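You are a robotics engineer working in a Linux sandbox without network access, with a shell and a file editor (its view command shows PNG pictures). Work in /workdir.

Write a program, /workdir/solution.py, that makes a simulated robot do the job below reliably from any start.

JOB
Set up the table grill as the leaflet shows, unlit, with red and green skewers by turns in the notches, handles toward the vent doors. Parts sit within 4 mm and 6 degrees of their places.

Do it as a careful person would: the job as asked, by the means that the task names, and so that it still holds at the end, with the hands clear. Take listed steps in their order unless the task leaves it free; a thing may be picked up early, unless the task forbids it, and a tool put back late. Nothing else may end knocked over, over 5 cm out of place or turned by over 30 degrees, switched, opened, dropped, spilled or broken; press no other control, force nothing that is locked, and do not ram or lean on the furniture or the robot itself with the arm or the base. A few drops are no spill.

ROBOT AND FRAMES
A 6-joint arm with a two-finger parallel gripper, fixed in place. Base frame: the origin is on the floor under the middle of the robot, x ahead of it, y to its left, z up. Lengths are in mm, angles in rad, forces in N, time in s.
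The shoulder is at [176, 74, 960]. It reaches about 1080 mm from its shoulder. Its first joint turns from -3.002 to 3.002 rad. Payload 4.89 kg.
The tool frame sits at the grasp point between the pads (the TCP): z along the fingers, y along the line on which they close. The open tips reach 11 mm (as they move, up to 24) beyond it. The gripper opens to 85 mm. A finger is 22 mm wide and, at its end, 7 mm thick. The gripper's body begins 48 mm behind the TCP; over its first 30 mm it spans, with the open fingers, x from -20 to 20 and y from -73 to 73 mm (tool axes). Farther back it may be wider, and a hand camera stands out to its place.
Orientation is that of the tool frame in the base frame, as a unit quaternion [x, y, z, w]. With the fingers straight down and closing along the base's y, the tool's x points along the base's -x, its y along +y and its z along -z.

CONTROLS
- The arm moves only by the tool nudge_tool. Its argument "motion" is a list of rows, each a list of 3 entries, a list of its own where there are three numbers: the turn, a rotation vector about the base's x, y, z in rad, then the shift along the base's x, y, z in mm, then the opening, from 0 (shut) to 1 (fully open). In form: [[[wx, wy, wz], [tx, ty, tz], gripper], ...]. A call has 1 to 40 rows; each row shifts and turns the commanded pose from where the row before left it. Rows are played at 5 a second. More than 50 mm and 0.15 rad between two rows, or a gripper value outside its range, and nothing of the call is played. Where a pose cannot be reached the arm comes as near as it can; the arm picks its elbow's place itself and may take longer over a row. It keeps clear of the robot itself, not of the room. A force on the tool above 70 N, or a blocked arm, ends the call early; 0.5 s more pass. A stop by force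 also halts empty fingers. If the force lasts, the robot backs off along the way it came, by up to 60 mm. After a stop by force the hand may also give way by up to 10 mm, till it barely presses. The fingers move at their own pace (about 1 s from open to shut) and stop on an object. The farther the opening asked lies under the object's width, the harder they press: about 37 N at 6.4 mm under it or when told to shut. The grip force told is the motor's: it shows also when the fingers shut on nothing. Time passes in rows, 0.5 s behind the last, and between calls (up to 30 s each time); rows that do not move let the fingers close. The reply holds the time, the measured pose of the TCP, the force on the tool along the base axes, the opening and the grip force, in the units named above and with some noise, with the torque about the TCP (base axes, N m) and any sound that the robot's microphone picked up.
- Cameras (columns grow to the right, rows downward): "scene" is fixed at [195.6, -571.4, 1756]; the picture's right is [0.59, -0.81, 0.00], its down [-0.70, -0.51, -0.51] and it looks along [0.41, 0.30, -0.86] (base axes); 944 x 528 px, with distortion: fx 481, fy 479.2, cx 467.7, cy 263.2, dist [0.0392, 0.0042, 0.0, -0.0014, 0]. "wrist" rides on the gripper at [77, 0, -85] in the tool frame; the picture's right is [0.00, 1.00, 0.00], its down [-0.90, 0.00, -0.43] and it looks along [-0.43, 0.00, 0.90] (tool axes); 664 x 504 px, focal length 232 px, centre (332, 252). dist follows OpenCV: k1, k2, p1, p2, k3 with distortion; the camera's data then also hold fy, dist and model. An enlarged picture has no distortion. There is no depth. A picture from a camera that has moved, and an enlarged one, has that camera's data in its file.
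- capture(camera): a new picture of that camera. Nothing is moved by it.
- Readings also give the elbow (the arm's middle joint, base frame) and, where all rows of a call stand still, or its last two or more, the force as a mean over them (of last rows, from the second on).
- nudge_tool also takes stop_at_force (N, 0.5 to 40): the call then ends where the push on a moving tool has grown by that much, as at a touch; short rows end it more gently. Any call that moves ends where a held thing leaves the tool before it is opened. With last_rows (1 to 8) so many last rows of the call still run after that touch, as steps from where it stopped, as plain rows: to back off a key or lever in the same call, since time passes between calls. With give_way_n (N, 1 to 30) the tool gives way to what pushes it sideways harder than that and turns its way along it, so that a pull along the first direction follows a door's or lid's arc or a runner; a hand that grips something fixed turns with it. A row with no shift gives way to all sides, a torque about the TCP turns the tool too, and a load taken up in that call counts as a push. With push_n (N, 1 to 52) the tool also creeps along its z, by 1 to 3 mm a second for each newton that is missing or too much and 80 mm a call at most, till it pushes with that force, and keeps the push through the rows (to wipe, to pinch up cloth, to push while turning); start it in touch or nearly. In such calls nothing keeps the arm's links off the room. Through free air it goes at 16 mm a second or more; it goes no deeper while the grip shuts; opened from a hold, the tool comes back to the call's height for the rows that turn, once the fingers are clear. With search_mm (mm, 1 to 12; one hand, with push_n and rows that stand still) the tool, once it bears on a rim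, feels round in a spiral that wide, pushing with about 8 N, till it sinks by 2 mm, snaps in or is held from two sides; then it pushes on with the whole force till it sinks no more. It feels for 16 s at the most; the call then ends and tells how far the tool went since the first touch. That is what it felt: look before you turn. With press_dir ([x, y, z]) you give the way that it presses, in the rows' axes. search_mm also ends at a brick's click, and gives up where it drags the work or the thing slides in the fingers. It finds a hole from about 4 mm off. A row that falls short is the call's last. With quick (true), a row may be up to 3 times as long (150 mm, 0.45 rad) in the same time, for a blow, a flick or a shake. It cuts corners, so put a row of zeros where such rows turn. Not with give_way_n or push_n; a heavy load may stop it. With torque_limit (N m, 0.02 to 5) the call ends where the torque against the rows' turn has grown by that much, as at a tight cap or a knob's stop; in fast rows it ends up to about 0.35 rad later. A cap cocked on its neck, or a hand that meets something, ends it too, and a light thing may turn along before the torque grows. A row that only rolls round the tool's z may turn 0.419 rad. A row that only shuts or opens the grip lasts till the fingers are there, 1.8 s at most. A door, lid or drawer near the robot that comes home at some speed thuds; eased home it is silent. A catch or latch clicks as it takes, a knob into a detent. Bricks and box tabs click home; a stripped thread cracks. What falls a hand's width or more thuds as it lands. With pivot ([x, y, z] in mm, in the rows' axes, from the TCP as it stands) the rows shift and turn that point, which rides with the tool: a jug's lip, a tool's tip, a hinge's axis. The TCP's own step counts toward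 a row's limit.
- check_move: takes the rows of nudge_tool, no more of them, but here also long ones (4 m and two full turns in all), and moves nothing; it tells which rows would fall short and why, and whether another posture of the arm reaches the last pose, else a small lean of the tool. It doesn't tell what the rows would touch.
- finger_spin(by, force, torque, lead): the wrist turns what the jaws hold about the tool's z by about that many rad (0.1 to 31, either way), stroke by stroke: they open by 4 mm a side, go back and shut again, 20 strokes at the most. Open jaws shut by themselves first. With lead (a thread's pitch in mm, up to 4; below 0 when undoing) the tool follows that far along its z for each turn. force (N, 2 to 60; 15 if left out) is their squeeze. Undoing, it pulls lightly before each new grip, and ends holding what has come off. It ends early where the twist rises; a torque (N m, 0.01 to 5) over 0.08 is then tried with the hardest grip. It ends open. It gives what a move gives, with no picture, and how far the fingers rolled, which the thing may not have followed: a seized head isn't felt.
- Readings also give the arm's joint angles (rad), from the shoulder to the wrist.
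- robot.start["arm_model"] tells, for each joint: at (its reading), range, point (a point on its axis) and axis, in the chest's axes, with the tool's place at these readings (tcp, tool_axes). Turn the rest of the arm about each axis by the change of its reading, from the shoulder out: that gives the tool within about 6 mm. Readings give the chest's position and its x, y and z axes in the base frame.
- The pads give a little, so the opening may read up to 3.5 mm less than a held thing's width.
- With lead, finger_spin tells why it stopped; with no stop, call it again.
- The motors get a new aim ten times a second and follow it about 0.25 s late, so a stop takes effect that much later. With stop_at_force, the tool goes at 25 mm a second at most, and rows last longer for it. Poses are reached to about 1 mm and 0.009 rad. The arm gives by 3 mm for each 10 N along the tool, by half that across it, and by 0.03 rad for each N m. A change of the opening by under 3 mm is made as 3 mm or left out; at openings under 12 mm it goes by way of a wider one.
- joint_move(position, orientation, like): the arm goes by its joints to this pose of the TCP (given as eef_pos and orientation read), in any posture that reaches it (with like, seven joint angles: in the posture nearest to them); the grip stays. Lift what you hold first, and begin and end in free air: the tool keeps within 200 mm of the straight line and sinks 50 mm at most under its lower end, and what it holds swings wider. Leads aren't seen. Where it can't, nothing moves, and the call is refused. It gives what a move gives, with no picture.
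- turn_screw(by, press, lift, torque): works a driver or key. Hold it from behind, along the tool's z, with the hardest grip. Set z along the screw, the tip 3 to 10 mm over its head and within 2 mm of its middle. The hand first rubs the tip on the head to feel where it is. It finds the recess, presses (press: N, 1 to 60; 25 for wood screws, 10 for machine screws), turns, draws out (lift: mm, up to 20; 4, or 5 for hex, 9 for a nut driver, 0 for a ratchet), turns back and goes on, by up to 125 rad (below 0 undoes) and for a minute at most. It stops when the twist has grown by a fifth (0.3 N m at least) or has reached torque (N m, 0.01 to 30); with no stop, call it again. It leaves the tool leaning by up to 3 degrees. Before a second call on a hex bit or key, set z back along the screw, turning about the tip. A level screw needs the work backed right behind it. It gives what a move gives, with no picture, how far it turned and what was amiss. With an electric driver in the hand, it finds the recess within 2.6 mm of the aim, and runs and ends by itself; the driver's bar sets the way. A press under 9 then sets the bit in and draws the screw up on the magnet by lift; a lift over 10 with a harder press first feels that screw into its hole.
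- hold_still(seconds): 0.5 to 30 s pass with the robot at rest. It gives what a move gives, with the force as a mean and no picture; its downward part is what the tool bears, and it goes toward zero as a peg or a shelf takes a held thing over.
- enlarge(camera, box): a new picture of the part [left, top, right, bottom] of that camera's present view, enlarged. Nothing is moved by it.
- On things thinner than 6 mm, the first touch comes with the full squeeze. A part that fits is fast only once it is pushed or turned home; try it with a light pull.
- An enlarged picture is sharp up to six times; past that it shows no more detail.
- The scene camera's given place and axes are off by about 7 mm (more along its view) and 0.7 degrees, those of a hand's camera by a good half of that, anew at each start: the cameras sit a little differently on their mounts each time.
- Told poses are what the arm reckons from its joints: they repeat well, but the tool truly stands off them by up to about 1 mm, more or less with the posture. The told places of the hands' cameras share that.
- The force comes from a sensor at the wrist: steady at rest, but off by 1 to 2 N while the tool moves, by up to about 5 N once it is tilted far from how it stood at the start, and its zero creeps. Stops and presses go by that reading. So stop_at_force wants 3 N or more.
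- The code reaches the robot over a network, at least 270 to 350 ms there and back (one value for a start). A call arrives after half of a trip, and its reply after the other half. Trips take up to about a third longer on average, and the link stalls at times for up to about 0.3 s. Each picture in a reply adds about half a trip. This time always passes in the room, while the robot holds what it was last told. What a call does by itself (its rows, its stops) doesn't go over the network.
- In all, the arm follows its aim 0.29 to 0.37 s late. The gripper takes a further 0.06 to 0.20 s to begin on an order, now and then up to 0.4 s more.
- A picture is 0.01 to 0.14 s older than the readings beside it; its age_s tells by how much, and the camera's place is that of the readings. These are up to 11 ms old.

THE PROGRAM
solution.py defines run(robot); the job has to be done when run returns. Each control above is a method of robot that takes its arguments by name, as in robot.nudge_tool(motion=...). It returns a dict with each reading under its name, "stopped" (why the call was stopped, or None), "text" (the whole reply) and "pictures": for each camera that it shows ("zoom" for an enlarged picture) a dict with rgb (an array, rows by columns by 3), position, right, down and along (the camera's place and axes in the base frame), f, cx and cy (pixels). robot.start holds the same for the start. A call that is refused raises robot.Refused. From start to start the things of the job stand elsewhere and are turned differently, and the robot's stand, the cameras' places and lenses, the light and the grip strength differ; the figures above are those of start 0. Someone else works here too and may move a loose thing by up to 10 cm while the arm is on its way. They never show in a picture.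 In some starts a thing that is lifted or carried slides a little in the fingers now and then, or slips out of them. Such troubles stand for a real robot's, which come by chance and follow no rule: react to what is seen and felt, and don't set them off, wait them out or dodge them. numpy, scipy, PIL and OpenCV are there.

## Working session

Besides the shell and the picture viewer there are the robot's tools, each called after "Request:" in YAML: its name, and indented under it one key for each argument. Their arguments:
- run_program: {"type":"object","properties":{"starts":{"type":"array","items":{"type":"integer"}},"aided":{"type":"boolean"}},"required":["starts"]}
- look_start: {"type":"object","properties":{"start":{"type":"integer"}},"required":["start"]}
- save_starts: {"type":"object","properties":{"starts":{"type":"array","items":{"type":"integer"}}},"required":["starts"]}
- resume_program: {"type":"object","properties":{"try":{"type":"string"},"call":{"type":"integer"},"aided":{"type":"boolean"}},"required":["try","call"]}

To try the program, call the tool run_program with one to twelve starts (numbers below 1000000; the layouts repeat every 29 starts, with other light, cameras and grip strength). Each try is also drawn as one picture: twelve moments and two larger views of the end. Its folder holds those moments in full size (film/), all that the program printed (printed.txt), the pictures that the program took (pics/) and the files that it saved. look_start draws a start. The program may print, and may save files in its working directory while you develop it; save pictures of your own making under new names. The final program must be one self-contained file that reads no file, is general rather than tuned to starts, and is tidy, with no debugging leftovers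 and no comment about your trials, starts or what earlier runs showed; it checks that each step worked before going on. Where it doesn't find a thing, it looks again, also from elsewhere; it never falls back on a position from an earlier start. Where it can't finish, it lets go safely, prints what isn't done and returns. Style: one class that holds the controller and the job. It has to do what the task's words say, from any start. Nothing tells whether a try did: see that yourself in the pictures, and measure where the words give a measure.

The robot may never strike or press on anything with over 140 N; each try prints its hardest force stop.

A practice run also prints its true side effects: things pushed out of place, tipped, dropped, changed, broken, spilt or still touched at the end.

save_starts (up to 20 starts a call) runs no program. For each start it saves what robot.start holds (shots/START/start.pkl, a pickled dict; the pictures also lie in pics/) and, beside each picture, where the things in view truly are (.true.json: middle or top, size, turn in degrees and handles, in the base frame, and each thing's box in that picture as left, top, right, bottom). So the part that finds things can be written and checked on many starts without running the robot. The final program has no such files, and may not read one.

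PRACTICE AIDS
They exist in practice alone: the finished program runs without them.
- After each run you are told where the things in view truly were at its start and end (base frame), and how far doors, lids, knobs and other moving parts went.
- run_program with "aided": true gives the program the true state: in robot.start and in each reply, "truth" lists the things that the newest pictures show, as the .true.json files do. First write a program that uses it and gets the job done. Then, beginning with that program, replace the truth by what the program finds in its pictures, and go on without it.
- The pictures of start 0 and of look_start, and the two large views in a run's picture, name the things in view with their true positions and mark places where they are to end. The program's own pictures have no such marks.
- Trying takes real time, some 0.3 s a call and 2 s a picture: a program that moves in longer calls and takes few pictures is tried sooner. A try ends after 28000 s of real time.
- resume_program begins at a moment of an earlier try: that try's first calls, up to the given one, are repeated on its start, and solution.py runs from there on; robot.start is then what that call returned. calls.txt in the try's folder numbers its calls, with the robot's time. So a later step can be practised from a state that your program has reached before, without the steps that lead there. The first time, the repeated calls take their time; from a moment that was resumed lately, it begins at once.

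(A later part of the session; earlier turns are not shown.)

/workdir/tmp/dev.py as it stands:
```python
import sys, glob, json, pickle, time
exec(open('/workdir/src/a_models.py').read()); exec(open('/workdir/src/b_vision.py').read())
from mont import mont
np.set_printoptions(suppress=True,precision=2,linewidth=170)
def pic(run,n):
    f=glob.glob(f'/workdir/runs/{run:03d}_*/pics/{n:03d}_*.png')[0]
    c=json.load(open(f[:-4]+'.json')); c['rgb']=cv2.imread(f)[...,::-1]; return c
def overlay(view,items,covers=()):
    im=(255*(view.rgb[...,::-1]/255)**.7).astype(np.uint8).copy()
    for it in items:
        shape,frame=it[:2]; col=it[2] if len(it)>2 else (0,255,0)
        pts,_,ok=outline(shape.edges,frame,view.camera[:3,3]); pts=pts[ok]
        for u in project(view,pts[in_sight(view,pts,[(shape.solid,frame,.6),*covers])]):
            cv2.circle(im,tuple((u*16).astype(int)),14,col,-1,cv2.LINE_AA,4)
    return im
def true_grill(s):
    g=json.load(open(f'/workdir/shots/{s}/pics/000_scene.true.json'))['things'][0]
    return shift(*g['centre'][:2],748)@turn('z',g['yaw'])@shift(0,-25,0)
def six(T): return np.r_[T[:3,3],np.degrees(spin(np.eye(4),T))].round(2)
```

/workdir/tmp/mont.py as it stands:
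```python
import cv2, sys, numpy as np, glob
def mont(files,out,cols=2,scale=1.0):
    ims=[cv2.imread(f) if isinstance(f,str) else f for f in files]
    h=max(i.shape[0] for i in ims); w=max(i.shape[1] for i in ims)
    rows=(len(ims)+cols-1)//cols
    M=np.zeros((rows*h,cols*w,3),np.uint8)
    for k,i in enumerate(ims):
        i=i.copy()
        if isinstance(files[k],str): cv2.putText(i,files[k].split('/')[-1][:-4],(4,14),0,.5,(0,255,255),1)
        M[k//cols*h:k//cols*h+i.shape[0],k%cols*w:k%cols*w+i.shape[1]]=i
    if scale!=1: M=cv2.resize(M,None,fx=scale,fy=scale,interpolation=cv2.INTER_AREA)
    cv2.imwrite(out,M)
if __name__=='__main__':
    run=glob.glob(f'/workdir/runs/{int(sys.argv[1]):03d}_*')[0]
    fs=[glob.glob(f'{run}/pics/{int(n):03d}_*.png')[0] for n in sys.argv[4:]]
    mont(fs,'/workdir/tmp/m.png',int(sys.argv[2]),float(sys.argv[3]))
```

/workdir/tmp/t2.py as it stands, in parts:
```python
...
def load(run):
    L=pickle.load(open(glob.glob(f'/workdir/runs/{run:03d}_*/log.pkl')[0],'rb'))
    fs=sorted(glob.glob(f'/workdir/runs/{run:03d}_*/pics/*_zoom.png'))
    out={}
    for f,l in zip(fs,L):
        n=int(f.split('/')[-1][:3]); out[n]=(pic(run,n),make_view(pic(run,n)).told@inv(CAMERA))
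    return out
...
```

Request:
run_program:
  starts: [0,2,4,6,7,10,16,18]
  aided: true

```text
start 0: the program ran to its end; ended at 69 s after 32 calls; force stops 0; side effects: none; picture: runs/008_start0/film.png
truly, at the start (base frame, mm): table grill middle [721.0, -339.0, 803.0], turned -135.0 degrees; ash pan middle [1051.0, -77.0, 759.0], turned 168.0 degrees; fire grate middle [891.0, -170.0, 759.0], turned -45.0 degrees; glaze pot middle [751.0, -55.0, 774.0], turned -132.0 degrees; charcoal log middle [467.0, -368.0, 761.0], turned 177.0 degrees; charcoal log middle [422.0, -413.0, 761.0], turned 177.0 degrees; charcoal log middle [376.0, -458.0, 761.0], turned 177.0 degrees; charcoal log middle [331.0, -503.0, 761.0], turned 177.0 degrees; vent door middle [877.0, 108.0, 747.0], turned -161.0 degrees; vent door middle [857.0, 11.0, 753.0], turned -135.0 degrees; notched rail middle [585.0, -203.0, 759.0], turned -135.0 degrees; notched rail middle [613.0, -231.0, 759.0], turned -135.0 degrees; tuna skewer middle [647.0, -501.0, 758.0], turned -131.0 degrees; leek skewer middle [504.0, -573.0, 758.0], turned -135.0 degrees; tuna skewer middle [572.0, -505.0, 758.0], turned -135.0 degrees; leek skewer middle [470.0, -607.0, 758.0], turned -135.0 degrees
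truly, at the end (base frame, mm): table grill middle [721.0, -339.0, 803.0], turned -135.0 degrees; ash pan middle [1051.0, -77.0, 759.0], turned 168.0 degrees; fire grate middle [891.0, -170.0, 759.0], turned -45.0 degrees; glaze pot middle [751.0, -55.0, 774.0], turned -132.0 degrees; charcoal log middle [467.0, -368.0, 761.0], turned 177.0 degrees; charcoal log middle [422.0, -413.0, 761.0], turned 177.0 degrees; charcoal log middle [376.0, -458.0, 761.0], turned 177.0 degrees; charcoal log middle [331.0, -503.0, 761.0], turned 177.0 degrees; vent door middle [877.0, 108.0, 747.0], turned -161.0 degrees; vent door middle [857.0, 11.0, 753.0], turned -135.0 degrees; notched rail middle [585.0, -203.0, 759.0], turned -135.0 degrees; notched rail middle [613.0, -231.0, 759.0], turned -135.0 degrees; tuna skewer middle [647.0, -501.0, 758.0], turned -131.0 degrees; leek skewer middle [504.0, -573.0, 758.0], turned -135.0 degrees; tuna skewer middle [572.0, -505.0, 758.0], turned -135.0 degrees; leek skewer middle [470.0, -607.0, 758.0], turned -135.0 degrees
ow 2 (row 2: the arm would meet the robot's body; short by 844.0 mm and 0.0 rad; another posture of the arm reaches the last pose)", 'truth': [{'name': 'table grill', 'centre': [721.0, -339.0, 803.0], 'size': [270.0, 222.0, 110.0], 'yaw': -135.0, 'tilt': 0, 'foot_top_z': [748.0, 858.0]}, {'name': 'ash pan', 'centre': [1051.0, -77.0, 759.0], 'size': [218.0, 104.0, 22.0], 'yaw': 168.0, 'tilt': 0, 'foot_top_z': [748.0, 770.0]}, {'name': 'fire grate', 'centre': [891.0, -170.0, 759.0], 'size': [218.0, 104.0, 23.0], 'yaw': -45.0, 'tilt': 0, 'foot_top_z': [748.0, 771.0]}, {'name': 'glaze pot', 'centre': [751.0, -55.0, 774.0], 'size': [46.0, 46.0, 52.0], 'yaw': -132.0, 'tilt': 0, 'foot_top_z': [748.0, 800.0]}, {'name': 'charcoal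 log', 'centre': [467.0, -368.0, 761.0], 'size': [27.0, 31.0, 80.0], 'yaw': 177.0, 'tilt': 90, 'foot_top_z': [748.0, 775.0]}, {'name': 'charcoal log', 'centre': [422.0, -413.0, 761.0], 'size': [27.0, 31.0, 80.0], 'yaw': 177.0, 'tilt': 90, 'foot_top_z': [748.0, 775.0]}, {'name': 'charcoal log', 'centre': [376.0, -458.0, 761.0], 'size': [27.0, 31.0, 80.0], 'yaw': 177.0, 'tilt': 90, 'foot_top_z': [748.0, 775.0]}, {'name': 'charcoal log', 'centre': [331.0, -503.0, 761.0], 'size': [27.0, 31.0, 80.0], 'yaw': 177.0, 'tilt': 90, 'foot_top_z': [748.0, 775.0]}, {'name': 'vent door', 'centre': [877.0, 108.0, 747.0], 'size': [56.0, 23.0, 54.0], 'yaw': -161.0, 'tilt': 73, 'foot_top_z': [728.0, 766.0]}, {'name': 'vent door', 'centre': [857.0, 11.0, 753.0], 'size': [56.0, 23.0, 54.0], 'yaw': -135.0, 'tilt': 61, 'foot_top_z': [730.0, 776.0]}, {'name': 'notched rail', 'centre': [585.0, -203.0, 759.0], 'size': [248.0, 12.0, 22.0], 'yaw': -135.0, 'tilt': 0, 'foot_top_z': [748.0, 770.0]}, {'name': 'notched rail', 'centre': [613.0, -231.0, 759.0], 'size': [248.0, 12.0, 22.0], 'yaw': -135.0, 'tilt': 0, 'foot_top_z': [748.0, 770.0]}, {'name': 'tuna skewer', 'centre': [647.0, -501.0, 758.0], 'size': [21.0, 184.0, 20.0], 'yaw': -131.0, 'tilt': 0, 'foot_top_z': [748.0, 768.0]}, {'name': 'leek skewer', 'centre': [504.0, -573.0, 758.0], 'size': [21.0, 184.0, 20.0], 'yaw': -135.0, 'tilt': 0, 'foot_top_z': [748.0, 768.0]}, {'name': 'tuna skewer', 'centre': [572.0, -505.0, 758.0], 'size': [21.0, 184.0, 20.0], 'yaw': -135.0, 'tilt': 0, 'foot_top_z': [748.0, 768.0]}, {'name': 'leek skewer', 'centre': [470.0, -607.0, 758.0], 'size': [21.0, 184.0, 20.0], 'yaw': -135.0, 'tilt': 0, 'foot_top_z': [748.0, 768.0]}], 'pictures': {}}
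every row is in reach
32 68.2 47.52032780647278

start 2: the program ran to its end; ended at 71 s after 32 calls; force stops 0; side effects: none; picture: runs/008_start2/film.png
truly, at the start (base frame, mm): table grill middle [615.0, -374.0, 803.0], turned -135.0 degrees; ash pan middle [935.0, -67.0, 759.0], turned 16.0 degrees; fire grate middle [785.0, -205.0, 759.0], turned -45.0 degrees; glaze pot middle [610.0, -97.0, 774.0], turned -66.0 degrees; charcoal log middle [361.0, -403.0, 761.0], turned -164.0 degrees; charcoal log middle [315.0, -448.0, 761.0], turned -164.0 degrees; charcoal log middle [270.0, -494.0, 761.0], turned -164.0 degrees; charcoal log middle [225.0, -539.0, 761.0], turned -164.0 degrees; vent door middle [796.0, 82.0, 746.0], turned 60.0 degrees; vent door middle [696.0, -38.0, 775.0], turned -135.0 degrees; notched rail middle [479.0, -238.0, 759.0], turned -135.0 degrees; notched rail middle [507.0, -266.0, 759.0], turned -135.0 degrees; tuna skewer middle [528.0, -540.0, 758.0], turned -136.0 degrees; leek skewer middle [398.0, -609.0, 758.0], turned -135.0 degrees; tuna skewer middle [466.0, -541.0, 758.0], turned -135.0 degrees; leek skewer middle [364.0, -643.0, 758.0], turned -135.0 degrees
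truly, at the end (base frame, mm): table grill middle [615.0, -374.0, 803.0], turned -135.0 degrees; ash pan middle [935.0, -67.0, 759.0], turned 16.0 degrees; fire grate middle [785.0, -205.0, 759.0], turned -45.0 degrees; glaze pot middle [610.0, -97.0, 774.0], turned -66.0 degrees; charcoal log middle [361.0, -403.0, 761.0], turned -164.0 degrees; charcoal log middle [315.0, -448.0, 761.0], turned -164.0 degrees; charcoal log middle [270.0, -494.0, 761.0], turned -164.0 degrees; charcoal log middle [225.0, -539.0, 761.0], turned -164.0 degrees; vent door middle [796.0, 82.0, 746.0], turned 60.0 degrees; vent door middle [696.0, -38.0, 775.0], turned -135.0 degrees; notched rail middle [479.0, -238.0, 759.0], turned -135.0 degrees; notched rail middle [507.0, -266.0, 759.0], turned -135.0 degrees; tuna skewer middle [528.0, -540.0, 758.0], turned -136.0 degrees; leek skewer middle [398.0, -609.0, 758.0], turned -135.0 degrees; tuna skewer middle [466.0, -541.0, 758.0], turned -135.0 degrees; leek skewer middle [364.0, -643.0, 758.0], turned -135.0 degrees
2: the arm can't take that pose from this posture; short by 802.0 mm and 0.0 rad; another posture of the arm reaches the last pose)", 'truth': [{'name': 'table grill', 'centre': [615.0, -374.0, 803.0], 'size': [270.0, 222.0, 110.0], 'yaw': -135.0, 'tilt': 0, 'foot_top_z': [748.0, 858.0]}, {'name': 'ash pan', 'centre': [935.0, -67.0, 759.0], 'size': [218.0, 104.0, 22.0], 'yaw': 16.0, 'tilt': 4, 'foot_top_z': [740.0, 778.0]}, {'name': 'fire grate', 'centre': [785.0, -205.0, 759.0], 'size': [218.0, 104.0, 23.0], 'yaw': -45.0, 'tilt': 0, 'foot_top_z': [748.0, 771.0]}, {'name': 'glaze pot', 'centre': [610.0, -97.0, 774.0], 'size': [46.0, 46.0, 52.0], 'yaw': -66.0, 'tilt': 0, 'foot_top_z': [748.0, 800.0]}, {'name': 'charcoal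 log', 'centre': [361.0, -403.0, 761.0], 'size': [27.0, 31.0, 80.0], 'yaw': -164.0, 'tilt': 90, 'foot_top_z': [748.0, 775.0]}, {'name': 'charcoal log', 'centre': [315.0, -448.0, 761.0], 'size': [27.0, 31.0, 80.0], 'yaw': -164.0, 'tilt': 90, 'foot_top_z': [748.0, 775.0]}, {'name': 'charcoal log', 'centre': [270.0, -494.0, 761.0], 'size': [27.0, 31.0, 80.0], 'yaw': -164.0, 'tilt': 90, 'foot_top_z': [748.0, 775.0]}, {'name': 'charcoal log', 'centre': [225.0, -539.0, 761.0], 'size': [27.0, 31.0, 80.0], 'yaw': -164.0, 'tilt': 90, 'foot_top_z': [748.0, 775.0]}, {'name': 'vent door', 'centre': [796.0, 82.0, 746.0], 'size': [56.0, 23.0, 54.0], 'yaw': 60.0, 'tilt': 65, 'foot_top_z': [721.0, 771.0]}, {'name': 'vent door', 'centre': [696.0, -38.0, 775.0], 'size': [56.0, 23.0, 54.0], 'yaw': -135.0, 'tilt': 1, 'foot_top_z': [748.0, 802.0]}, {'name': 'notched rail', 'centre': [479.0, -238.0, 759.0], 'size': [248.0, 12.0, 22.0], 'yaw': -135.0, 'tilt': 0, 'foot_top_z': [748.0, 770.0]}, {'name': 'notched rail', 'centre': [507.0, -266.0, 759.0], 'size': [248.0, 12.0, 22.0], 'yaw': -135.0, 'tilt': 0, 'foot_top_z': [748.0, 770.0]}, {'name': 'tuna skewer', 'centre': [528.0, -540.0, 758.0], 'size': [21.0, 184.0, 20.0], 'yaw': -136.0, 'tilt': 0, 'foot_top_z': [748.0, 768.0]}, {'name': 'leek skewer', 'centre': [398.0, -609.0, 758.0], 'size': [21.0, 184.0, 20.0], 'yaw': -135.0, 'tilt': 0, 'foot_top_z': [748.0, 768.0]}, {'name': 'tuna skewer', 'centre': [466.0, -541.0, 758.0], 'size': [21.0, 184.0, 20.0], 'yaw': -135.0, 'tilt': 0, 'foot_top_z': [748.0, 768.0]}, {'name': 'leek skewer', 'centre': [364.0, -643.0, 758.0], 'size': [21.0, 184.0, 20.0], 'yaw': -135.0, 'tilt': 0, 'foot_top_z': [748.0, 768.0]}], 'pictures': {}}
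every row is in reach
32 70.5 48.032278299331665

start 4: the program ran to its end; ended at 73 s after 32 calls; force stops 0; side effects: none; picture: runs/008_start4/film.png
truly, at the start (base frame, mm): table grill middle [719.0, -209.0, 803.0], turned -134.0 degrees; ash pan middle [978.0, 90.0, 759.0], turned 178.0 degrees; fire grate middle [889.0, -81.0, 759.0], turned 132.0 degrees; glaze pot middle [732.0, 79.0, 774.0], turned -114.0 degrees; charcoal log middle [465.0, -244.0, 761.0], turned 173.0 degrees; charcoal log middle [421.0, -290.0, 761.0], turned 173.0 degrees; charcoal log middle [377.0, -337.0, 761.0], turned 173.0 degrees; charcoal log middle [333.0, -383.0, 761.0], turned 173.0 degrees; vent door middle [844.0, 223.0, 747.0], turned -128.0 degrees; vent door middle [747.0, 131.0, 747.0], turned 174.0 degrees; notched rail middle [579.0, -77.0, 759.0], turned -134.0 degrees; notched rail middle [626.0, -88.0, 759.0], turned 47.0 degrees; tuna skewer middle [607.0, -345.0, 758.0], turned -134.0 degrees; leek skewer middle [507.0, -449.0, 758.0], turned -134.0 degrees; tuna skewer middle [574.0, -379.0, 758.0], turned -134.0 degrees; leek skewer middle [474.0, -483.0, 758.0], turned -134.0 degrees
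truly, at the end (base frame, mm): table grill middle [719.0, -209.0, 803.0], turned -134.0 degrees; ash pan middle [978.0, 90.0, 759.0], turned 178.0 degrees; fire grate middle [889.0, -81.0, 759.0], turned 132.0 degrees; glaze pot middle [732.0, 79.0, 774.0], turned -114.0 degrees; vent door middle [844.0, 223.0, 747.0], turned -128.0 degrees; vent door middle [747.0, 131.0, 747.0], turned 174.0 degrees; notched rail middle [579.0, -77.0, 759.0], turned -134.0 degrees; notched rail middle [626.0, -88.0, 759.0], turned 47.0 degrees; leek skewer middle [507.0, -449.0, 758.0], turned -134.0 degrees; leek skewer middle [474.0, -483.0, 758.0], turned -134.0 degrees; tuna skewer middle [540.0, -414.0, 758.0], turned -134.0 degrees; leek skewer middle [441.0, -518.0, 758.0], turned -134.0 degrees; grey heat board middle [686.0, -179.0, 755.0], turned -134.0 degrees
d 0.0 rad; no clear posture reaches the last pose from here; it does with the tool turned by [-0.052, 0.524, 0.0] rad about the base axes)", 'truth': [{'name': 'table grill', 'centre': [719.0, -209.0, 803.0], 'size': [270.0, 222.0, 110.0], 'yaw': -134.0, 'tilt': 0, 'foot_top_z': [748.0, 858.0]}, {'name': 'ash pan', 'centre': [978.0, 90.0, 759.0], 'size': [218.0, 104.0, 22.0], 'yaw': 178.0, 'tilt': 0, 'foot_top_z': [748.0, 770.0]}, {'name': 'fire grate', 'centre': [889.0, -81.0, 759.0], 'size': [218.0, 104.0, 23.0], 'yaw': 132.0, 'tilt': 0, 'foot_top_z': [748.0, 771.0]}, {'name': 'glaze pot', 'centre': [732.0, 79.0, 774.0], 'size': [46.0, 46.0, 52.0], 'yaw': -114.0, 'tilt': 0, 'foot_top_z': [748.0, 800.0]}, {'name': 'charcoal log', 'centre': [465.0, -244.0, 761.0], 'size': [27.0, 31.0, 80.0], 'yaw': 173.0, 'tilt': 90, 'foot_top_z': [748.0, 775.0]}, {'name': 'charcoal log', 'centre': [421.0, -290.0, 761.0], 'size':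 [27.0, 31.0, 80.0], 'yaw': 173.0, 'tilt': 90, 'foot_top_z': [748.0, 775.0]}, {'name': 'charcoal log', 'centre': [377.0, -337.0, 761.0], 'size': [27.0, 31.0, 80.0], 'yaw': 173.0, 'tilt': 90, 'foot_top_z': [748.0, 775.0]}, {'name': 'charcoal log', 'centre': [333.0, -383.0, 761.0], 'size': [27.0, 31.0, 80.0], 'yaw': 173.0, 'tilt': 90, 'foot_top_z': [748.0, 775.0]}, {'name': 'vent door', 'centre': [844.0, 223.0, 747.0], 'size': [56.0, 23.0, 54.0], 'yaw': -128.0, 'tilt': 73, 'foot_top_z': [728.0, 766.0]}, {'name': 'vent door', 'centre': [747.0, 131.0, 747.0], 'size': [56.0, 23.0, 54.0], 'yaw': 174.0, 'tilt': 73, 'foot_top_z': [728.0, 766.0]}, {'name': 'notched rail', 'centre': [579.0, -77.0, 759.0], 'size': [248.0, 12.0, 22.0], 'yaw': -134.0, 'tilt': 0, 'foot_top_z': [748.0, 770.0]}, {'name': 'notched rail', 'centre': [626.0, -88.0, 759.0], 'size': [248.0, 12.0, 22.0], 'yaw': 47.0, 'tilt': 0, 'foot_top_z': [748.0, 770.0]}, {'name': 'tuna skewer', 'centre': [607.0, -345.0, 758.0], 'size': [21.0, 184.0, 20.0], 'yaw': -134.0, 'tilt': 0, 'foot_top_z': [748.0, 768.0]}, {'name': 'leek skewer', 'centre': [507.0, -449.0, 758.0], 'size': [21.0, 184.0, 20.0], 'yaw': -134.0, 'tilt': 0, 'foot_top_z': [748.0, 768.0]}, {'name': 'tuna skewer', 'centre': [574.0, -379.0, 758.0], 'size': [21.0, 184.0, 20.0], 'yaw': -134.0, 'tilt': 0, 'foot_top_z': [748.0, 768.0]}, {'name': 'leek skewer', 'centre': [474.0, -483.0, 758.0], 'size': [21.0, 184.0, 20.0], 'yaw': -134.0, 'tilt': 0, 'foot_top_z': [748.0, 768.0]}], 'pictures': {}}
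every row is in reach
32 72.6 48.34754991531372

start 6: the program ran to its end; ended at 69 s after 32 calls; force stops 0; side effects: none; picture: runs/008_start6/film.png
truly, at the start (base frame, mm): table grill middle [758.0, 125.0, 803.0], turned -92.0 degrees; ash pan middle [823.0, 545.0, 759.0], turned -172.0 degrees; fire grate middle [764.0, 383.0, 759.0], turned 175.0 degrees; glaze pot middle [567.0, 325.0, 774.0], turned -92.0 degrees; charcoal log middle [591.0, -70.0, 761.0], turned -129.0 degrees; charcoal log middle [589.0, -134.0, 761.0], turned -129.0 degrees; charcoal log middle [587.0, -198.0, 761.0], turned -129.0 degrees; charcoal log middle [585.0, -262.0, 761.0], turned -129.0 degrees; vent door middle [606.0, 563.0, 757.0], turned 164.0 degrees; vent door middle [582.0, 381.0, 753.0], turned 177.0 degrees; notched rail middle [550.0, 94.0, 759.0], turned 92.0 degrees; notched rail middle [605.0, 130.0, 759.0], turned -92.0 degrees; tuna skewer middle [764.0, -51.0, 758.0], turned -92.0 degrees; leek skewer middle [759.0, -195.0, 758.0], turned -92.0 degrees; tuna skewer middle [762.0, -99.0, 758.0], turned -92.0 degrees; leek skewer middle [758.0, -242.0, 758.0], turned -92.0 degrees
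truly, at the end (base frame, mm): table grill middle [758.0, 125.0, 803.0], turned -92.0 degrees; ash pan middle [823.0, 545.0, 759.0], turned -172.0 degrees; fire grate middle [764.0, 383.0, 759.0], turned 175.0 degrees; glaze pot middle [567.0, 325.0, 774.0], turned -92.0 degrees; charcoal log middle [591.0, -70.0, 761.0], turned -129.0 degrees; charcoal log middle [589.0, -134.0, 761.0], turned -129.0 degrees; charcoal log middle [587.0, -198.0, 761.0], turned -129.0 degrees; charcoal log middle [585.0, -262.0, 761.0], turned -129.0 degrees; vent door middle [606.0, 563.0, 757.0], turned 164.0 degrees; vent door middle [582.0, 381.0, 753.0], turned 177.0 degrees; notched rail middle [550.0, 94.0, 759.0], turned 92.0 degrees; notched rail middle [605.0, 130.0, 759.0], turned -92.0 degrees; tuna skewer middle [762.0, -99.0, 758.0], turned -92.0 degrees; leek skewer middle [758.0, -242.0, 758.0], turned -92.0 degrees; leek skewer middle [756.0, -290.0, 758.0], turned -92.0 degrees; grey heat board middle [713.0, 126.0, 755.0], turned -92.0 degrees
ll short': "row 2 (row 2: the arm would meet the robot's body; short by 300.0 mm and 0.0 rad; no clear posture reaches the last pose from here)", 'truth': [{'name': 'table grill', 'centre': [758.0, 125.0, 803.0], 'size': [270.0, 222.0, 110.0], 'yaw': -92.0, 'tilt': 0, 'foot_top_z': [748.0, 858.0]}, {'name': 'ash pan', 'centre': [823.0, 545.0, 759.0], 'size': [218.0, 104.0, 22.0], 'yaw': -172.0, 'tilt': 0, 'foot_top_z': [748.0, 770.0]}, {'name': 'fire grate', 'centre': [764.0, 383.0, 759.0], 'size': [218.0, 104.0, 23.0], 'yaw': 175.0, 'tilt': 0, 'foot_top_z': [748.0, 771.0]}, {'name': 'glaze pot', 'centre': [567.0, 325.0, 774.0], 'size': [46.0, 46.0, 52.0], 'yaw': -92.0, 'tilt': 0, 'foot_top_z': [748.0, 800.0]}, {'name': 'charcoal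 log', 'centre': [591.0, -70.0, 761.0], 'size': [27.0, 31.0, 80.0], 'yaw': -129.0, 'tilt': 90, 'foot_top_z': [748.0, 775.0]}, {'name': 'charcoal log', 'centre': [589.0, -134.0, 761.0], 'size': [27.0, 31.0, 80.0], 'yaw': -129.0, 'tilt': 90, 'foot_top_z': [748.0, 775.0]}, {'name': 'charcoal log', 'centre': [587.0, -198.0, 761.0], 'size': [27.0, 31.0, 80.0], 'yaw': -129.0, 'tilt': 90, 'foot_top_z': [748.0, 775.0]}, {'name': 'charcoal log', 'centre': [585.0, -262.0, 761.0], 'size': [27.0, 31.0, 80.0], 'yaw': -129.0, 'tilt': 90, 'foot_top_z': [748.0, 775.0]}, {'name': 'vent door', 'centre': [606.0, 563.0, 757.0], 'size': [56.0, 23.0, 54.0], 'yaw': 164.0, 'tilt': 103, 'foot_top_z': [739.0, 775.0]}, {'name': 'vent door', 'centre': [582.0, 381.0, 753.0], 'size': [56.0, 23.0, 54.0], 'yaw': 177.0, 'tilt': 62, 'foot_top_z': [730.0, 777.0]}, {'name': 'notched rail', 'centre': [550.0, 94.0, 759.0], 'size': [248.0, 12.0, 22.0], 'yaw': 92.0, 'tilt': 0, 'foot_top_z': [748.0, 770.0]}, {'name': 'notched rail', 'centre': [605.0, 130.0, 759.0], 'size': [248.0, 12.0, 22.0], 'yaw': -92.0, 'tilt': 0, 'foot_top_z': [748.0, 770.0]}, {'name': 'tuna skewer', 'centre': [764.0, -51.0, 758.0], 'size': [21.0, 184.0, 20.0], 'yaw': -92.0, 'tilt': 0, 'foot_top_z': [748.0, 768.0]}, {'name': 'leek skewer', 'centre': [759.0, -195.0, 758.0], 'size': [21.0, 184.0, 20.0], 'yaw': -92.0, 'tilt': 0, 'foot_top_z': [748.0, 768.0]}, {'name': 'tuna skewer', 'centre': [762.0, -99.0, 758.0], 'size': [21.0, 184.0, 20.0], 'yaw': -92.0, 'tilt': 0, 'foot_top_z': [748.0, 768.0]}, {'name': 'leek skewer', 'centre': [758.0, -242.0, 758.0], 'size': [21.0, 184.0, 20.0], 'yaw': -92.0, 'tilt': 0, 'foot_top_z': [748.0, 768.0]}], 'pictures': {}}
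every row is in reach
32 68.6 48.35402870178223

start 7: the program ran to its end; ended at 68 s after 32 calls; force stops 0; side effects: none; picture: runs/008_start7/film.png
truly, at the start (base frame, mm): table grill middle [483.0, 654.0, 803.0], turned -45.0 degrees; ash pan middle [195.0, 986.0, 759.0], turned 72.0 degrees; fire grate middle [372.0, 841.0, 759.0], turned -137.0 degrees; glaze pot middle [165.0, 653.0, 770.0], turned 64.0 degrees; charcoal log middle [511.0, 399.0, 761.0], turned -111.0 degrees; charcoal log middle [556.0, 354.0, 761.0], turned -111.0 degrees; charcoal log middle [602.0, 309.0, 761.0], turned -111.0 degrees; charcoal log middle [647.0, 263.0, 761.0], turned -111.0 degrees; vent door middle [123.0, 742.0, 760.0], turned -140.0 degrees; vent door middle [253.0, 690.0, 753.0], turned -103.0 degrees; notched rail middle [347.0, 518.0, 759.0], turned -45.0 degrees; notched rail middle [375.0, 546.0, 759.0], turned -45.0 degrees; tuna skewer middle [615.0, 538.0, 758.0], turned -45.0 degrees; leek skewer middle [717.0, 436.0, 758.0], turned -45.0 degrees; tuna skewer middle [640.0, 494.0, 758.0], turned -37.0 degrees; leek skewer middle [796.0, 444.0, 758.0], turned 126.0 degrees
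truly, at the end (base frame, mm): table grill middle [483.0, 654.0, 803.0], turned -45.0 degrees; ash pan middle [195.0, 986.0, 759.0], turned 72.0 degrees; fire grate middle [372.0, 841.0, 759.0], turned -137.0 degrees; glaze pot middle [165.0, 653.0, 770.0], turned 64.0 degrees; charcoal log middle [511.0, 399.0, 761.0], turned -111.0 degrees; charcoal log middle [556.0, 354.0, 761.0], turned -111.0 degrees; charcoal log middle [602.0, 309.0, 761.0], turned -111.0 degrees; charcoal log middle [647.0, 263.0, 761.0], turned -111.0 degrees; vent door middle [123.0, 742.0, 760.0], turned -140.0 degrees; vent door middle [253.0, 690.0, 753.0], turned -103.0 degrees; notched rail middle [347.0, 518.0, 759.0], turned -45.0 degrees; notched rail middle [375.0, 546.0, 759.0], turned -45.0 degrees; tuna skewer middle [615.0, 538.0, 758.0], turned -45.0 degrees; leek skewer middle [717.0, 436.0, 758.0], turned -45.0 degrees; tuna skewer middle [640.0, 494.0, 758.0], turned -37.0 degrees; leek skewer middle [796.0, 444.0, 758.0], turned 126.0 degrees
hort': 'row 2 (row 2: joint 3 at its end (1 is at the shoulder); short by 844.0 mm and 0.0 rad; no clear posture reaches the last pose from here)', 'truth': [{'name': 'table grill', 'centre': [483.0, 654.0, 803.0], 'size': [270.0, 222.0, 110.0], 'yaw': -45.0, 'tilt': 0, 'foot_top_z': [748.0, 858.0]}, {'name': 'ash pan', 'centre': [195.0, 986.0, 759.0], 'size': [218.0, 104.0, 22.0], 'yaw': 72.0, 'tilt': 0, 'foot_top_z': [748.0, 770.0]}, {'name': 'fire grate', 'centre': [372.0, 841.0, 759.0], 'size': [218.0, 104.0, 23.0], 'yaw': -137.0, 'tilt': 0, 'foot_top_z': [748.0, 771.0]}, {'name': 'glaze pot', 'centre': [165.0, 653.0, 770.0], 'size': [46.0, 46.0, 52.0], 'yaw': 64.0, 'tilt': 16, 'foot_top_z': [738.0, 803.0]}, {'name': 'charcoal log',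 'centre': [511.0, 399.0, 761.0], 'size': [27.0, 31.0, 80.0], 'yaw': -111.0, 'tilt': 90, 'foot_top_z': [748.0, 775.0]}, {'name': 'charcoal log', 'centre': [556.0, 354.0, 761.0], 'size': [27.0, 31.0, 80.0], 'yaw': -111.0, 'tilt': 90, 'foot_top_z': [748.0, 775.0]}, {'name': 'charcoal log', 'centre': [602.0, 309.0, 761.0], 'size': [27.0, 31.0, 80.0], 'yaw': -111.0, 'tilt': 90, 'foot_top_z': [748.0, 775.0]}, {'name': 'charcoal log', 'centre': [647.0, 263.0, 761.0], 'size': [27.0, 31.0, 80.0], 'yaw': -111.0, 'tilt': 90, 'foot_top_z': [748.0, 775.0]}, {'name': 'vent door', 'centre': [123.0, 742.0, 760.0], 'size': [56.0, 23.0, 54.0], 'yaw': -140.0, 'tilt': 89, 'foot_top_z': [746.0, 774.0]}, {'name': 'vent door', 'centre': [253.0, 690.0, 753.0], 'size': [56.0, 23.0, 54.0], 'yaw': -103.0, 'tilt': 62, 'foot_top_z': [730.0, 775.0]}, {'name': 'notched rail', 'centre': [347.0, 518.0, 759.0], 'size': [248.0, 12.0, 22.0], 'yaw': -45.0, 'tilt': 0, 'foot_top_z': [748.0, 770.0]}, {'name': 'notched rail', 'centre': [375.0, 546.0, 759.0], 'size': [248.0, 12.0, 22.0], 'yaw': -45.0, 'tilt': 0, 'foot_top_z': [748.0, 770.0]}, {'name': 'tuna skewer', 'centre': [615.0, 538.0, 758.0], 'size': [21.0, 184.0, 20.0], 'yaw': -45.0, 'tilt': 0, 'foot_top_z': [748.0, 768.0]}, {'name': 'leek skewer', 'centre': [717.0, 436.0, 758.0], 'size': [21.0, 184.0, 20.0], 'yaw': -45.0, 'tilt': 0, 'foot_top_z': [748.0, 768.0]}, {'name': 'tuna skewer', 'centre': [640.0, 494.0, 758.0], 'size': [21.0, 184.0, 20.0], 'yaw': -37.0, 'tilt': 0, 'foot_top_z': [748.0, 768.0]}, {'name': 'leek skewer', 'centre': [796.0, 444.0, 758.0], 'size': [21.0, 184.0, 20.0], 'yaw': 126.0, 'tilt': 0, 'foot_top_z': [748.0, 768.0]}], 'pictures': {}}
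every row is in reach
32 67.4 46.681278705596924

start 10: the program ran to its end; ended at 72 s after 32 calls; force stops 0; side effects: none; picture: runs/008_start10/film.png
truly, at the start (base frame, mm): table grill middle [544.0, -304.0, 803.0], turned -135.0 degrees; ash pan middle [854.0, -65.0, 759.0], turned 151.0 degrees; fire grate middle [714.0, -134.0, 759.0], turned -45.0 degrees; glaze pot middle [573.0, -42.0, 774.0], turned -135.0 degrees; charcoal log middle [290.0, -332.0, 761.0], turned 175.0 degrees; charcoal log middle [245.0, -378.0, 761.0], turned 175.0 degrees; charcoal log middle [199.0, -423.0, 761.0], turned 175.0 degrees; charcoal log middle [154.0, -468.0, 761.0], turned 175.0 degrees; vent door middle [748.0, 110.0, 753.0], turned 157.0 degrees; vent door middle [626.0, 32.0, 775.0], turned -135.0 degrees; notched rail middle [408.0, -168.0, 759.0], turned -135.0 degrees; notched rail middle [436.0, -196.0, 759.0], turned -135.0 degrees; tuna skewer middle [429.0, -436.0, 758.0], turned -135.0 degrees; leek skewer middle [327.0, -538.0, 758.0], turned -135.0 degrees; tuna skewer middle [395.0, -470.0, 758.0], turned -135.0 degrees; leek skewer middle [293.0, -572.0, 758.0], turned -135.0 degrees
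truly, at the end (base frame, mm): table grill middle [544.0, -304.0, 803.0], turned -135.0 degrees; ash pan middle [854.0, -65.0, 759.0], turned 151.0 degrees; fire grate middle [714.0, -134.0, 759.0], turned -45.0 degrees; glaze pot middle [573.0, -42.0, 774.0], turned -135.0 degrees; charcoal log middle [290.0, -332.0, 761.0], turned 175.0 degrees; charcoal log middle [245.0, -378.0, 761.0], turned 175.0 degrees; charcoal log middle [199.0, -423.0, 761.0], turned 175.0 degrees; charcoal log middle [154.0, -468.0, 761.0], turned 175.0 degrees; vent door middle [748.0, 110.0, 753.0], turned 157.0 degrees; vent door middle [626.0, 32.0, 775.0], turned -135.0 degrees; notched rail middle [408.0, -168.0, 759.0], turned -135.0 degrees; notched rail middle [436.0, -196.0, 759.0], turned -135.0 degrees; tuna skewer middle [395.0, -470.0, 758.0], turned -135.0 degrees; leek skewer middle [293.0, -572.0, 758.0], turned -135.0 degrees; leek skewer middle [259.0, -606.0, 758.0], turned -135.0 degrees; grey heat board middle [513.0, -272.0, 755.0], turned -135.0 degrees
0.0 rad; no clear posture reaches the last pose from here; it does with the tool turned by [0.0, 0.262, 0.0] rad about the base axes)", 'truth': [{'name': 'table grill', 'centre': [544.0, -304.0, 803.0], 'size': [270.0, 222.0, 110.0], 'yaw': -135.0, 'tilt': 0, 'foot_top_z': [748.0, 858.0]}, {'name': 'ash pan', 'centre': [854.0, -65.0, 759.0], 'size': [218.0, 104.0, 22.0], 'yaw': 151.0, 'tilt': 0, 'foot_top_z': [748.0, 770.0]}, {'name': 'fire grate', 'centre': [714.0, -134.0, 759.0], 'size': [218.0, 104.0, 23.0], 'yaw': -45.0, 'tilt': 0, 'foot_top_z': [748.0, 771.0]}, {'name': 'glaze pot', 'centre': [573.0, -42.0, 774.0], 'size': [46.0, 46.0, 52.0], 'yaw': -135.0, 'tilt': 0, 'foot_top_z': [748.0, 800.0]}, {'name':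 'charcoal log', 'centre': [290.0, -332.0, 761.0], 'size': [27.0, 31.0, 80.0], 'yaw': 175.0, 'tilt': 90, 'foot_top_z': [748.0, 775.0]}, {'name': 'charcoal log', 'centre': [245.0, -378.0, 761.0], 'size': [27.0, 31.0, 80.0], 'yaw': 175.0, 'tilt': 90, 'foot_top_z': [748.0, 775.0]}, {'name': 'charcoal log', 'centre': [199.0, -423.0, 761.0], 'size': [27.0, 31.0, 80.0], 'yaw': 175.0, 'tilt': 90, 'foot_top_z': [748.0, 775.0]}, {'name': 'charcoal log', 'centre': [154.0, -468.0, 761.0], 'size': [27.0, 31.0, 80.0], 'yaw': 175.0, 'tilt': 90, 'foot_top_z': [748.0, 775.0]}, {'name': 'vent door', 'centre': [748.0, 110.0, 753.0], 'size': [56.0, 23.0, 54.0], 'yaw': 157.0, 'tilt': 86, 'foot_top_z': [729.0, 776.0]}, {'name': 'vent door', 'centre': [626.0, 32.0, 775.0], 'size': [56.0, 23.0, 54.0], 'yaw': -135.0, 'tilt': 1, 'foot_top_z': [748.0, 802.0]}, {'name': 'notched rail', 'centre': [408.0, -168.0, 759.0], 'size': [248.0, 12.0, 22.0], 'yaw': -135.0, 'tilt': 0, 'foot_top_z': [748.0, 770.0]}, {'name': 'notched rail', 'centre': [436.0, -196.0, 759.0], 'size': [248.0, 12.0, 22.0], 'yaw': -135.0, 'tilt': 0, 'foot_top_z': [748.0, 770.0]}, {'name': 'tuna skewer', 'centre': [429.0, -436.0, 758.0], 'size': [21.0, 184.0, 20.0], 'yaw': -135.0, 'tilt': 0, 'foot_top_z': [748.0, 768.0]}, {'name': 'leek skewer', 'centre': [327.0, -538.0, 758.0], 'size': [21.0, 184.0, 20.0], 'yaw': -135.0, 'tilt': 0, 'foot_top_z': [748.0, 768.0]}, {'name': 'tuna skewer', 'centre': [395.0, -470.0, 758.0], 'size': [21.0, 184.0, 20.0], 'yaw': -135.0, 'tilt': 0, 'foot_top_z': [748.0, 768.0]}, {'name': 'leek skewer', 'centre': [293.0, -572.0, 758.0], 'size': [21.0, 184.0, 20.0], 'yaw': -135.0, 'tilt': 0, 'foot_top_z': [748.0, 768.0]}], 'pictures': {}}
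every row is in reach
32 71.1 50.87826991081238

start 16: the program ran to its end; ended at 67 s after 32 calls; force stops 0; side effects: none; picture: runs/008_start16/film.png
truly, at the start (base frame, mm): table grill middle [687.0, -374.0, 803.0], turned -134.0 degrees; ash pan middle [1023.0, -96.0, 759.0], turned -94.0 degrees; fire grate middle [855.0, -202.0, 759.0], turned -44.0 degrees; glaze pot middle [687.0, -83.0, 774.0], turned 31.0 degrees; charcoal log middle [433.0, -406.0, 761.0], turned -174.0 degrees; charcoal log middle [388.0, -451.0, 761.0], turned -174.0 degrees; charcoal log middle [344.0, -497.0, 761.0], turned -174.0 degrees; charcoal log middle [299.0, -543.0, 761.0], turned -174.0 degrees; vent door middle [834.0, 84.0, 750.0], turned 42.0 degrees; vent door middle [764.0, -37.0, 775.0], turned -134.0 degrees; notched rail middle [521.0, -258.0, 759.0], turned 46.0 degrees; notched rail middle [558.0, -302.0, 759.0], turned -128.0 degrees; tuna skewer middle [603.0, -550.0, 758.0], turned -132.0 degrees; leek skewer middle [473.0, -611.0, 758.0], turned -134.0 degrees; tuna skewer middle [540.0, -542.0, 758.0], turned -134.0 degrees; leek skewer middle [440.0, -645.0, 758.0], turned -134.0 degrees
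truly, at the end (base frame, mm): table grill middle [687.0, -374.0, 803.0], turned -134.0 degrees; ash pan middle [1023.0, -96.0, 759.0], turned -94.0 degrees; fire grate middle [855.0, -202.0, 759.0], turned -44.0 degrees; glaze pot middle [687.0, -83.0, 774.0], turned 31.0 degrees; charcoal log middle [299.0, -543.0, 761.0], turned -174.0 degrees; vent door middle [834.0, 84.0, 750.0], turned 42.0 degrees; vent door middle [764.0, -37.0, 775.0], turned -134.0 degrees; notched rail middle [521.0, -258.0, 759.0], turned 46.0 degrees; notched rail middle [558.0, -302.0, 759.0], turned -128.0 degrees; tuna skewer middle [603.0, -550.0, 758.0], turned -132.0 degrees; leek skewer middle [473.0, -611.0, 758.0], turned -134.0 degrees; tuna skewer middle [540.0, -542.0, 758.0], turned -134.0 degrees; leek skewer middle [440.0, -645.0, 758.0], turned -134.0 degrees; tuna skewer middle [507.0, -576.0, 758.0], turned -134.0 degrees; leek skewer middle [406.0, -680.0, 758.0], turned -134.0 degrees; grey heat board middle [655.0, -343.0, 755.0], turned -134.0 degrees
 "row 2 (row 2: the arm would meet the robot's body; short by 744.0 mm and 0.0 rad; another posture of the arm reaches the last pose)", 'truth': [{'name': 'table grill', 'centre': [687.0, -374.0, 803.0], 'size': [270.0, 222.0, 110.0], 'yaw': -134.0, 'tilt': 0, 'foot_top_z': [748.0, 858.0]}, {'name': 'ash pan', 'centre': [1023.0, -96.0, 759.0], 'size': [218.0, 104.0, 22.0], 'yaw': -94.0, 'tilt': 0, 'foot_top_z': [748.0, 770.0]}, {'name': 'fire grate', 'centre': [855.0, -202.0, 759.0], 'size': [218.0, 104.0, 23.0], 'yaw': -44.0, 'tilt': 0, 'foot_top_z': [748.0, 771.0]}, {'name': 'glaze pot', 'centre': [687.0, -83.0, 774.0], 'size': [46.0, 46.0, 52.0], 'yaw': 31.0, 'tilt': 0, 'foot_top_z': [748.0, 800.0]}, {'name': 'charcoal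 log', 'centre': [433.0, -406.0, 761.0], 'size': [27.0, 31.0, 80.0], 'yaw': -174.0, 'tilt': 90, 'foot_top_z': [748.0, 775.0]}, {'name': 'charcoal log', 'centre': [388.0, -451.0, 761.0], 'size': [27.0, 31.0, 80.0], 'yaw': -174.0, 'tilt': 90, 'foot_top_z': [748.0, 775.0]}, {'name': 'charcoal log', 'centre': [344.0, -497.0, 761.0], 'size': [27.0, 31.0, 80.0], 'yaw': -174.0, 'tilt': 90, 'foot_top_z': [748.0, 775.0]}, {'name': 'charcoal log', 'centre': [299.0, -543.0, 761.0], 'size': [27.0, 31.0, 80.0], 'yaw': -174.0, 'tilt': 90, 'foot_top_z': [748.0, 775.0]}, {'name': 'vent door', 'centre': [834.0, 84.0, 750.0], 'size': [56.0, 23.0, 54.0], 'yaw': 42.0, 'tilt': 52, 'foot_top_z': [724.0, 775.0]}, {'name': 'vent door', 'centre': [764.0, -37.0, 775.0], 'size': [56.0, 23.0, 54.0], 'yaw': -134.0, 'tilt': 1, 'foot_top_z': [748.0, 802.0]}, {'name': 'notched rail', 'centre': [521.0, -258.0, 759.0], 'size': [248.0, 12.0, 22.0], 'yaw': 46.0, 'tilt': 0, 'foot_top_z': [748.0, 770.0]}, {'name': 'notched rail', 'centre': [558.0, -302.0, 759.0], 'size': [248.0, 12.0, 22.0], 'yaw': -128.0, 'tilt': 0, 'foot_top_z': [748.0, 770.0]}, {'name': 'tuna skewer', 'centre': [603.0, -550.0, 758.0], 'size': [21.0, 184.0, 20.0], 'yaw': -132.0, 'tilt': 0, 'foot_top_z': [748.0, 768.0]}, {'name': 'leek skewer', 'centre': [473.0, -611.0, 758.0], 'size': [21.0, 184.0, 20.0], 'yaw': -134.0, 'tilt': 0, 'foot_top_z': [748.0, 768.0]}, {'name': 'tuna skewer', 'centre': [540.0, -542.0, 758.0], 'size': [21.0, 184.0, 20.0], 'yaw': -134.0, 'tilt': 0, 'foot_top_z': [748.0, 768.0]}, {'name': 'leek skewer', 'centre': [440.0, -645.0, 758.0], 'size': [21.0, 184.0, 20.0], 'yaw': -134.0, 'tilt': 0, 'foot_top_z': [748.0, 768.0]}], 'pictures': {}}
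every row is in reach
32 66.5 47.11955547332764

start 18: the program ran to its end; ended at 71 s after 32 calls; force stops 0; side effects: none; picture: runs/008_start18/film.png
truly, at the start (base frame, mm): table grill middle [694.0, -512.0, 803.0], turned -137.0 degrees; ash pan middle [997.0, -270.0, 759.0], turned 132.0 degrees; fire grate middle [871.0, -351.0, 759.0], turned -47.0 degrees; glaze pot middle [684.0, -215.0, 770.0], turned -120.0 degrees; charcoal log middle [438.0, -530.0, 761.0], turned 174.0 degrees; charcoal log middle [391.0, -573.0, 761.0], turned 174.0 degrees; charcoal log middle [344.0, -616.0, 761.0], turned 174.0 degrees; charcoal log middle [297.0, -660.0, 761.0], turned 174.0 degrees; vent door middle [883.0, -85.0, 760.0], turned -168.0 degrees; vent door middle [808.0, -114.0, 747.0], turned -68.0 degrees; notched rail middle [563.0, -370.0, 759.0], turned -137.0 degrees; notched rail middle [590.0, -400.0, 759.0], turned -137.0 degrees; tuna skewer middle [573.0, -640.0, 758.0], turned -137.0 degrees; leek skewer middle [467.0, -737.0, 758.0], turned -137.0 degrees; tuna skewer middle [537.0, -672.0, 758.0], turned -137.0 degrees; leek skewer middle [431.0, -769.0, 758.0], turned -137.0 degrees
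truly, at the end (base frame, mm): table grill middle [694.0, -512.0, 803.0], turned -137.0 degrees; ash pan middle [997.0, -270.0, 759.0], turned 132.0 degrees; fire grate middle [871.0, -351.0, 759.0], turned -47.0 degrees; glaze pot middle [684.0, -215.0, 770.0], turned -120.0 degrees; charcoal log middle [438.0, -530.0, 761.0], turned 174.0 degrees; charcoal log middle [391.0, -573.0, 761.0], turned 174.0 degrees; charcoal log middle [344.0, -616.0, 761.0], turned 174.0 degrees; charcoal log middle [297.0, -660.0, 761.0], turned 174.0 degrees; vent door middle [883.0, -85.0, 760.0], turned -168.0 degrees; vent door middle [808.0, -114.0, 747.0], turned -68.0 degrees; notched rail middle [563.0, -370.0, 759.0], turned -137.0 degrees; notched rail middle [590.0, -400.0, 759.0], turned -137.0 degrees; tuna skewer middle [573.0, -640.0, 758.0], turned -137.0 degrees; leek skewer middle [467.0, -737.0, 758.0], turned -137.0 degrees; tuna skewer middle [537.0, -672.0, 758.0], turned -137.0 degrees; leek skewer middle [431.0, -769.0, 758.0], turned -137.0 degrees
 (row 2: the arm would meet the robot's body; short by 736.0 mm and 0.0 rad; another posture of the arm reaches the last pose)", 'truth': [{'name': 'table grill', 'centre': [694.0, -512.0, 803.0], 'size': [270.0, 222.0, 110.0], 'yaw': -137.0, 'tilt': 0, 'foot_top_z': [748.0, 858.0]}, {'name': 'ash pan', 'centre': [997.0, -270.0, 759.0], 'size': [218.0, 104.0, 22.0], 'yaw': 132.0, 'tilt': 0, 'foot_top_z': [748.0, 770.0]}, {'name': 'fire grate', 'centre': [871.0, -351.0, 759.0], 'size': [218.0, 104.0, 23.0], 'yaw': -47.0, 'tilt': 0, 'foot_top_z': [748.0, 771.0]}, {'name': 'glaze pot', 'centre': [684.0, -215.0, 770.0], 'size': [46.0, 46.0, 52.0], 'yaw': -120.0, 'tilt': 16, 'foot_top_z': [738.0, 803.0]}, {'name': 'charcoal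 log', 'centre': [438.0, -530.0, 761.0], 'size': [27.0, 31.0, 80.0], 'yaw': 174.0, 'tilt': 90, 'foot_top_z': [748.0, 775.0]}, {'name': 'charcoal log', 'centre': [391.0, -573.0, 761.0], 'size': [27.0, 31.0, 80.0], 'yaw': 174.0, 'tilt': 90, 'foot_top_z': [748.0, 775.0]}, {'name': 'charcoal log', 'centre': [344.0, -616.0, 761.0], 'size': [27.0, 31.0, 80.0], 'yaw': 174.0, 'tilt': 90, 'foot_top_z': [748.0, 775.0]}, {'name': 'charcoal log', 'centre': [297.0, -660.0, 761.0], 'size': [27.0, 31.0, 80.0], 'yaw': 174.0, 'tilt': 90, 'foot_top_z': [748.0, 775.0]}, {'name': 'vent door', 'centre': [883.0, -85.0, 760.0], 'size': [56.0, 23.0, 54.0], 'yaw': -168.0, 'tilt': 92, 'foot_top_z': [746.0, 775.0]}, {'name': 'vent door', 'centre': [808.0, -114.0, 747.0], 'size': [56.0, 23.0, 54.0], 'yaw': -68.0, 'tilt': 73, 'foot_top_z': [728.0, 766.0]}, {'name': 'notched rail', 'centre': [563.0, -370.0, 759.0], 'size': [248.0, 12.0, 22.0], 'yaw': -137.0, 'tilt': 0, 'foot_top_z': [748.0, 770.0]}, {'name': 'notched rail', 'centre': [590.0, -400.0, 759.0], 'size': [248.0, 12.0, 22.0], 'yaw': -137.0, 'tilt': 0, 'foot_top_z': [748.0, 770.0]}, {'name': 'tuna skewer', 'centre': [573.0, -640.0, 758.0], 'size': [21.0, 184.0, 20.0], 'yaw': -137.0, 'tilt': 0, 'foot_top_z': [748.0, 768.0]}, {'name': 'leek skewer', 'centre': [467.0, -737.0, 758.0], 'size': [21.0, 184.0, 20.0], 'yaw': -137.0, 'tilt': 0, 'foot_top_z': [748.0, 768.0]}, {'name': 'tuna skewer', 'centre': [537.0, -672.0, 758.0], 'size': [21.0, 184.0, 20.0], 'yaw': -137.0, 'tilt': 0, 'foot_top_z': [748.0, 768.0]}, {'name': 'leek skewer', 'centre': [431.0, -769.0, 758.0], 'size': [21.0, 184.0, 20.0], 'yaw': -137.0, 'tilt': 0, 'foot_top_z': [748.0, 768.0]}], 'pictures': {}}
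every row is in reach
32 70.3 49.240623235702515
```

```bash
cd /workdir && grep -h "^grill" runs/008_*/printed.txt; ls runs/008_start7/pics | tr '\n' ' '; cat >> tmp/dev.py <<'EOF'
def rdir(run,s): return f'/workdir/runs/{run:03d}_start{s}'
def pics(run,s):
    out={}
    for f in sorted(glob.glob(rdir(run,s)+'/pics/*.png')):
        n=int(f.split('/')[-1][:3])
        if n==0 or 'scene' in f: continue
        c=json.load(open(f[:-4]+'.json')); c['rgb']=cv2.imread(f)[...,::-1]; out[n]=c
    return out
def sheet(run,s,ns,cols=3,scale=1.0,out='/workdir/tmp/m.png'):
    mont([glob.glob(rdir(run,s)+f'/pics/{n:03d}_*.png')[0] for n in ns],out,cols,scale)
EOF
cat > tmp/sh.py <<'EOF'
import sys,glob
sys.path.insert(0,'/workdir/tmp')
from mont import mont
run,s,cols,scale=int(sys.argv[1]),int(sys.argv[2]),int(sys.argv[3]),float(sys.argv[4])
fs=[]
for a in sys.argv[5:]:
    lo,hi=(a.split('-')*2)[:2]
    for n in range(int(lo),int(hi)+1): fs+=glob.glob(f'/workdir/runs/{run:03d}_start{s}/pics/{n:03d}_*.png')
mont(fs,'/workdir/tmp/m.png',cols,scale)
EOF
python3 tmp/sh.py 8 7 4 0.72 1-40
```

```text
grill [ 0.48  0.4   0.57 -0.   -0.    0.01] mount [-1.75 -5.25  1.15  0.26 -0.08 -0.12] bias [ 0.49 -0.9   0.61] 12 30.9 24.931004762649536
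grill [-0.86  0.6   0.9  -0.   -0.   -0.1 ] mount [-0.84  0.16 -6.44  0.07  0.22  0.24] bias [0.56 0.44 0.59] 12 32.0 26.439294576644897
grill [ 0.19 -0.41  1.14 -0.    0.   -0.38] mount [ 5.25  2.4  -0.09 -0.22 -0.28 -0.16] bias [-0.79  0.37  0.45] 12 30.1 25.106102228164673
grill [ 0.77  1.54  1.28 -0.    0.   -0.44] mount [-1.55  4.01 -4.03  0.09  0.21 -0.37] bias [ 0.14 -0.63  0.37] 12 31.5 24.76355004310608
grill [ 0.14 -1.1   0.57 -0.    0.   -0.04] mount [-1.44 -3.42 -3.21 -0.57 -0.12 -0.25] bias [-0.69  0.69  0.58] 12 31.4 24.802242040634155
grill [ 0.25 -0.39  1.71 -0.   -0.    0.37] mount [-0.51  0.04 -9.36 -0.13  0.02 -0.44] bias [-0.61  0.63  0.64] 12 31.7 23.030949115753174
grill [ 0.5   0.99  1.02 -0.    0.    0.05] mount [ 2.59 -2.09 -2.86 -0.22 -0.17  0.14] bias [ 0.57 -0.2   0.16] 12 30.5 25.394083261489868
grill [ 1.38  0.73  0.96 -0.   -0.   -0.04] mount [ 1.12 -1.13 -7.9   0.2  -0.19 -0.26] bias [0.82 0.12 0.41] 12 29.8 23.998843908309937
000_scene.json 000_scene.png 000_wrist.json 000_wrist.png 002_zoom.json 002_zoom.png 005_zoom.json 005_zoom.png 008_zoom.json 008_zoom.png 011_zoom.json 011_zoom.png 014_zoom.json 014_zoom.png 016_zoom.json 016_zoom.png 019_zoom.json 019_zoom.png 022_zoom.json 022_zoom.png 024_zoom.json 024_zoom.png 027_zoom.json 027_zoom.png 029_zoom.json 029_zoom.png 034_zoom.json 034_zoom.png 036_zoom.json 036_zoom.png 039_zoom.json 039_zoom.png 042_zoom.json 042_zoom.png 
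```

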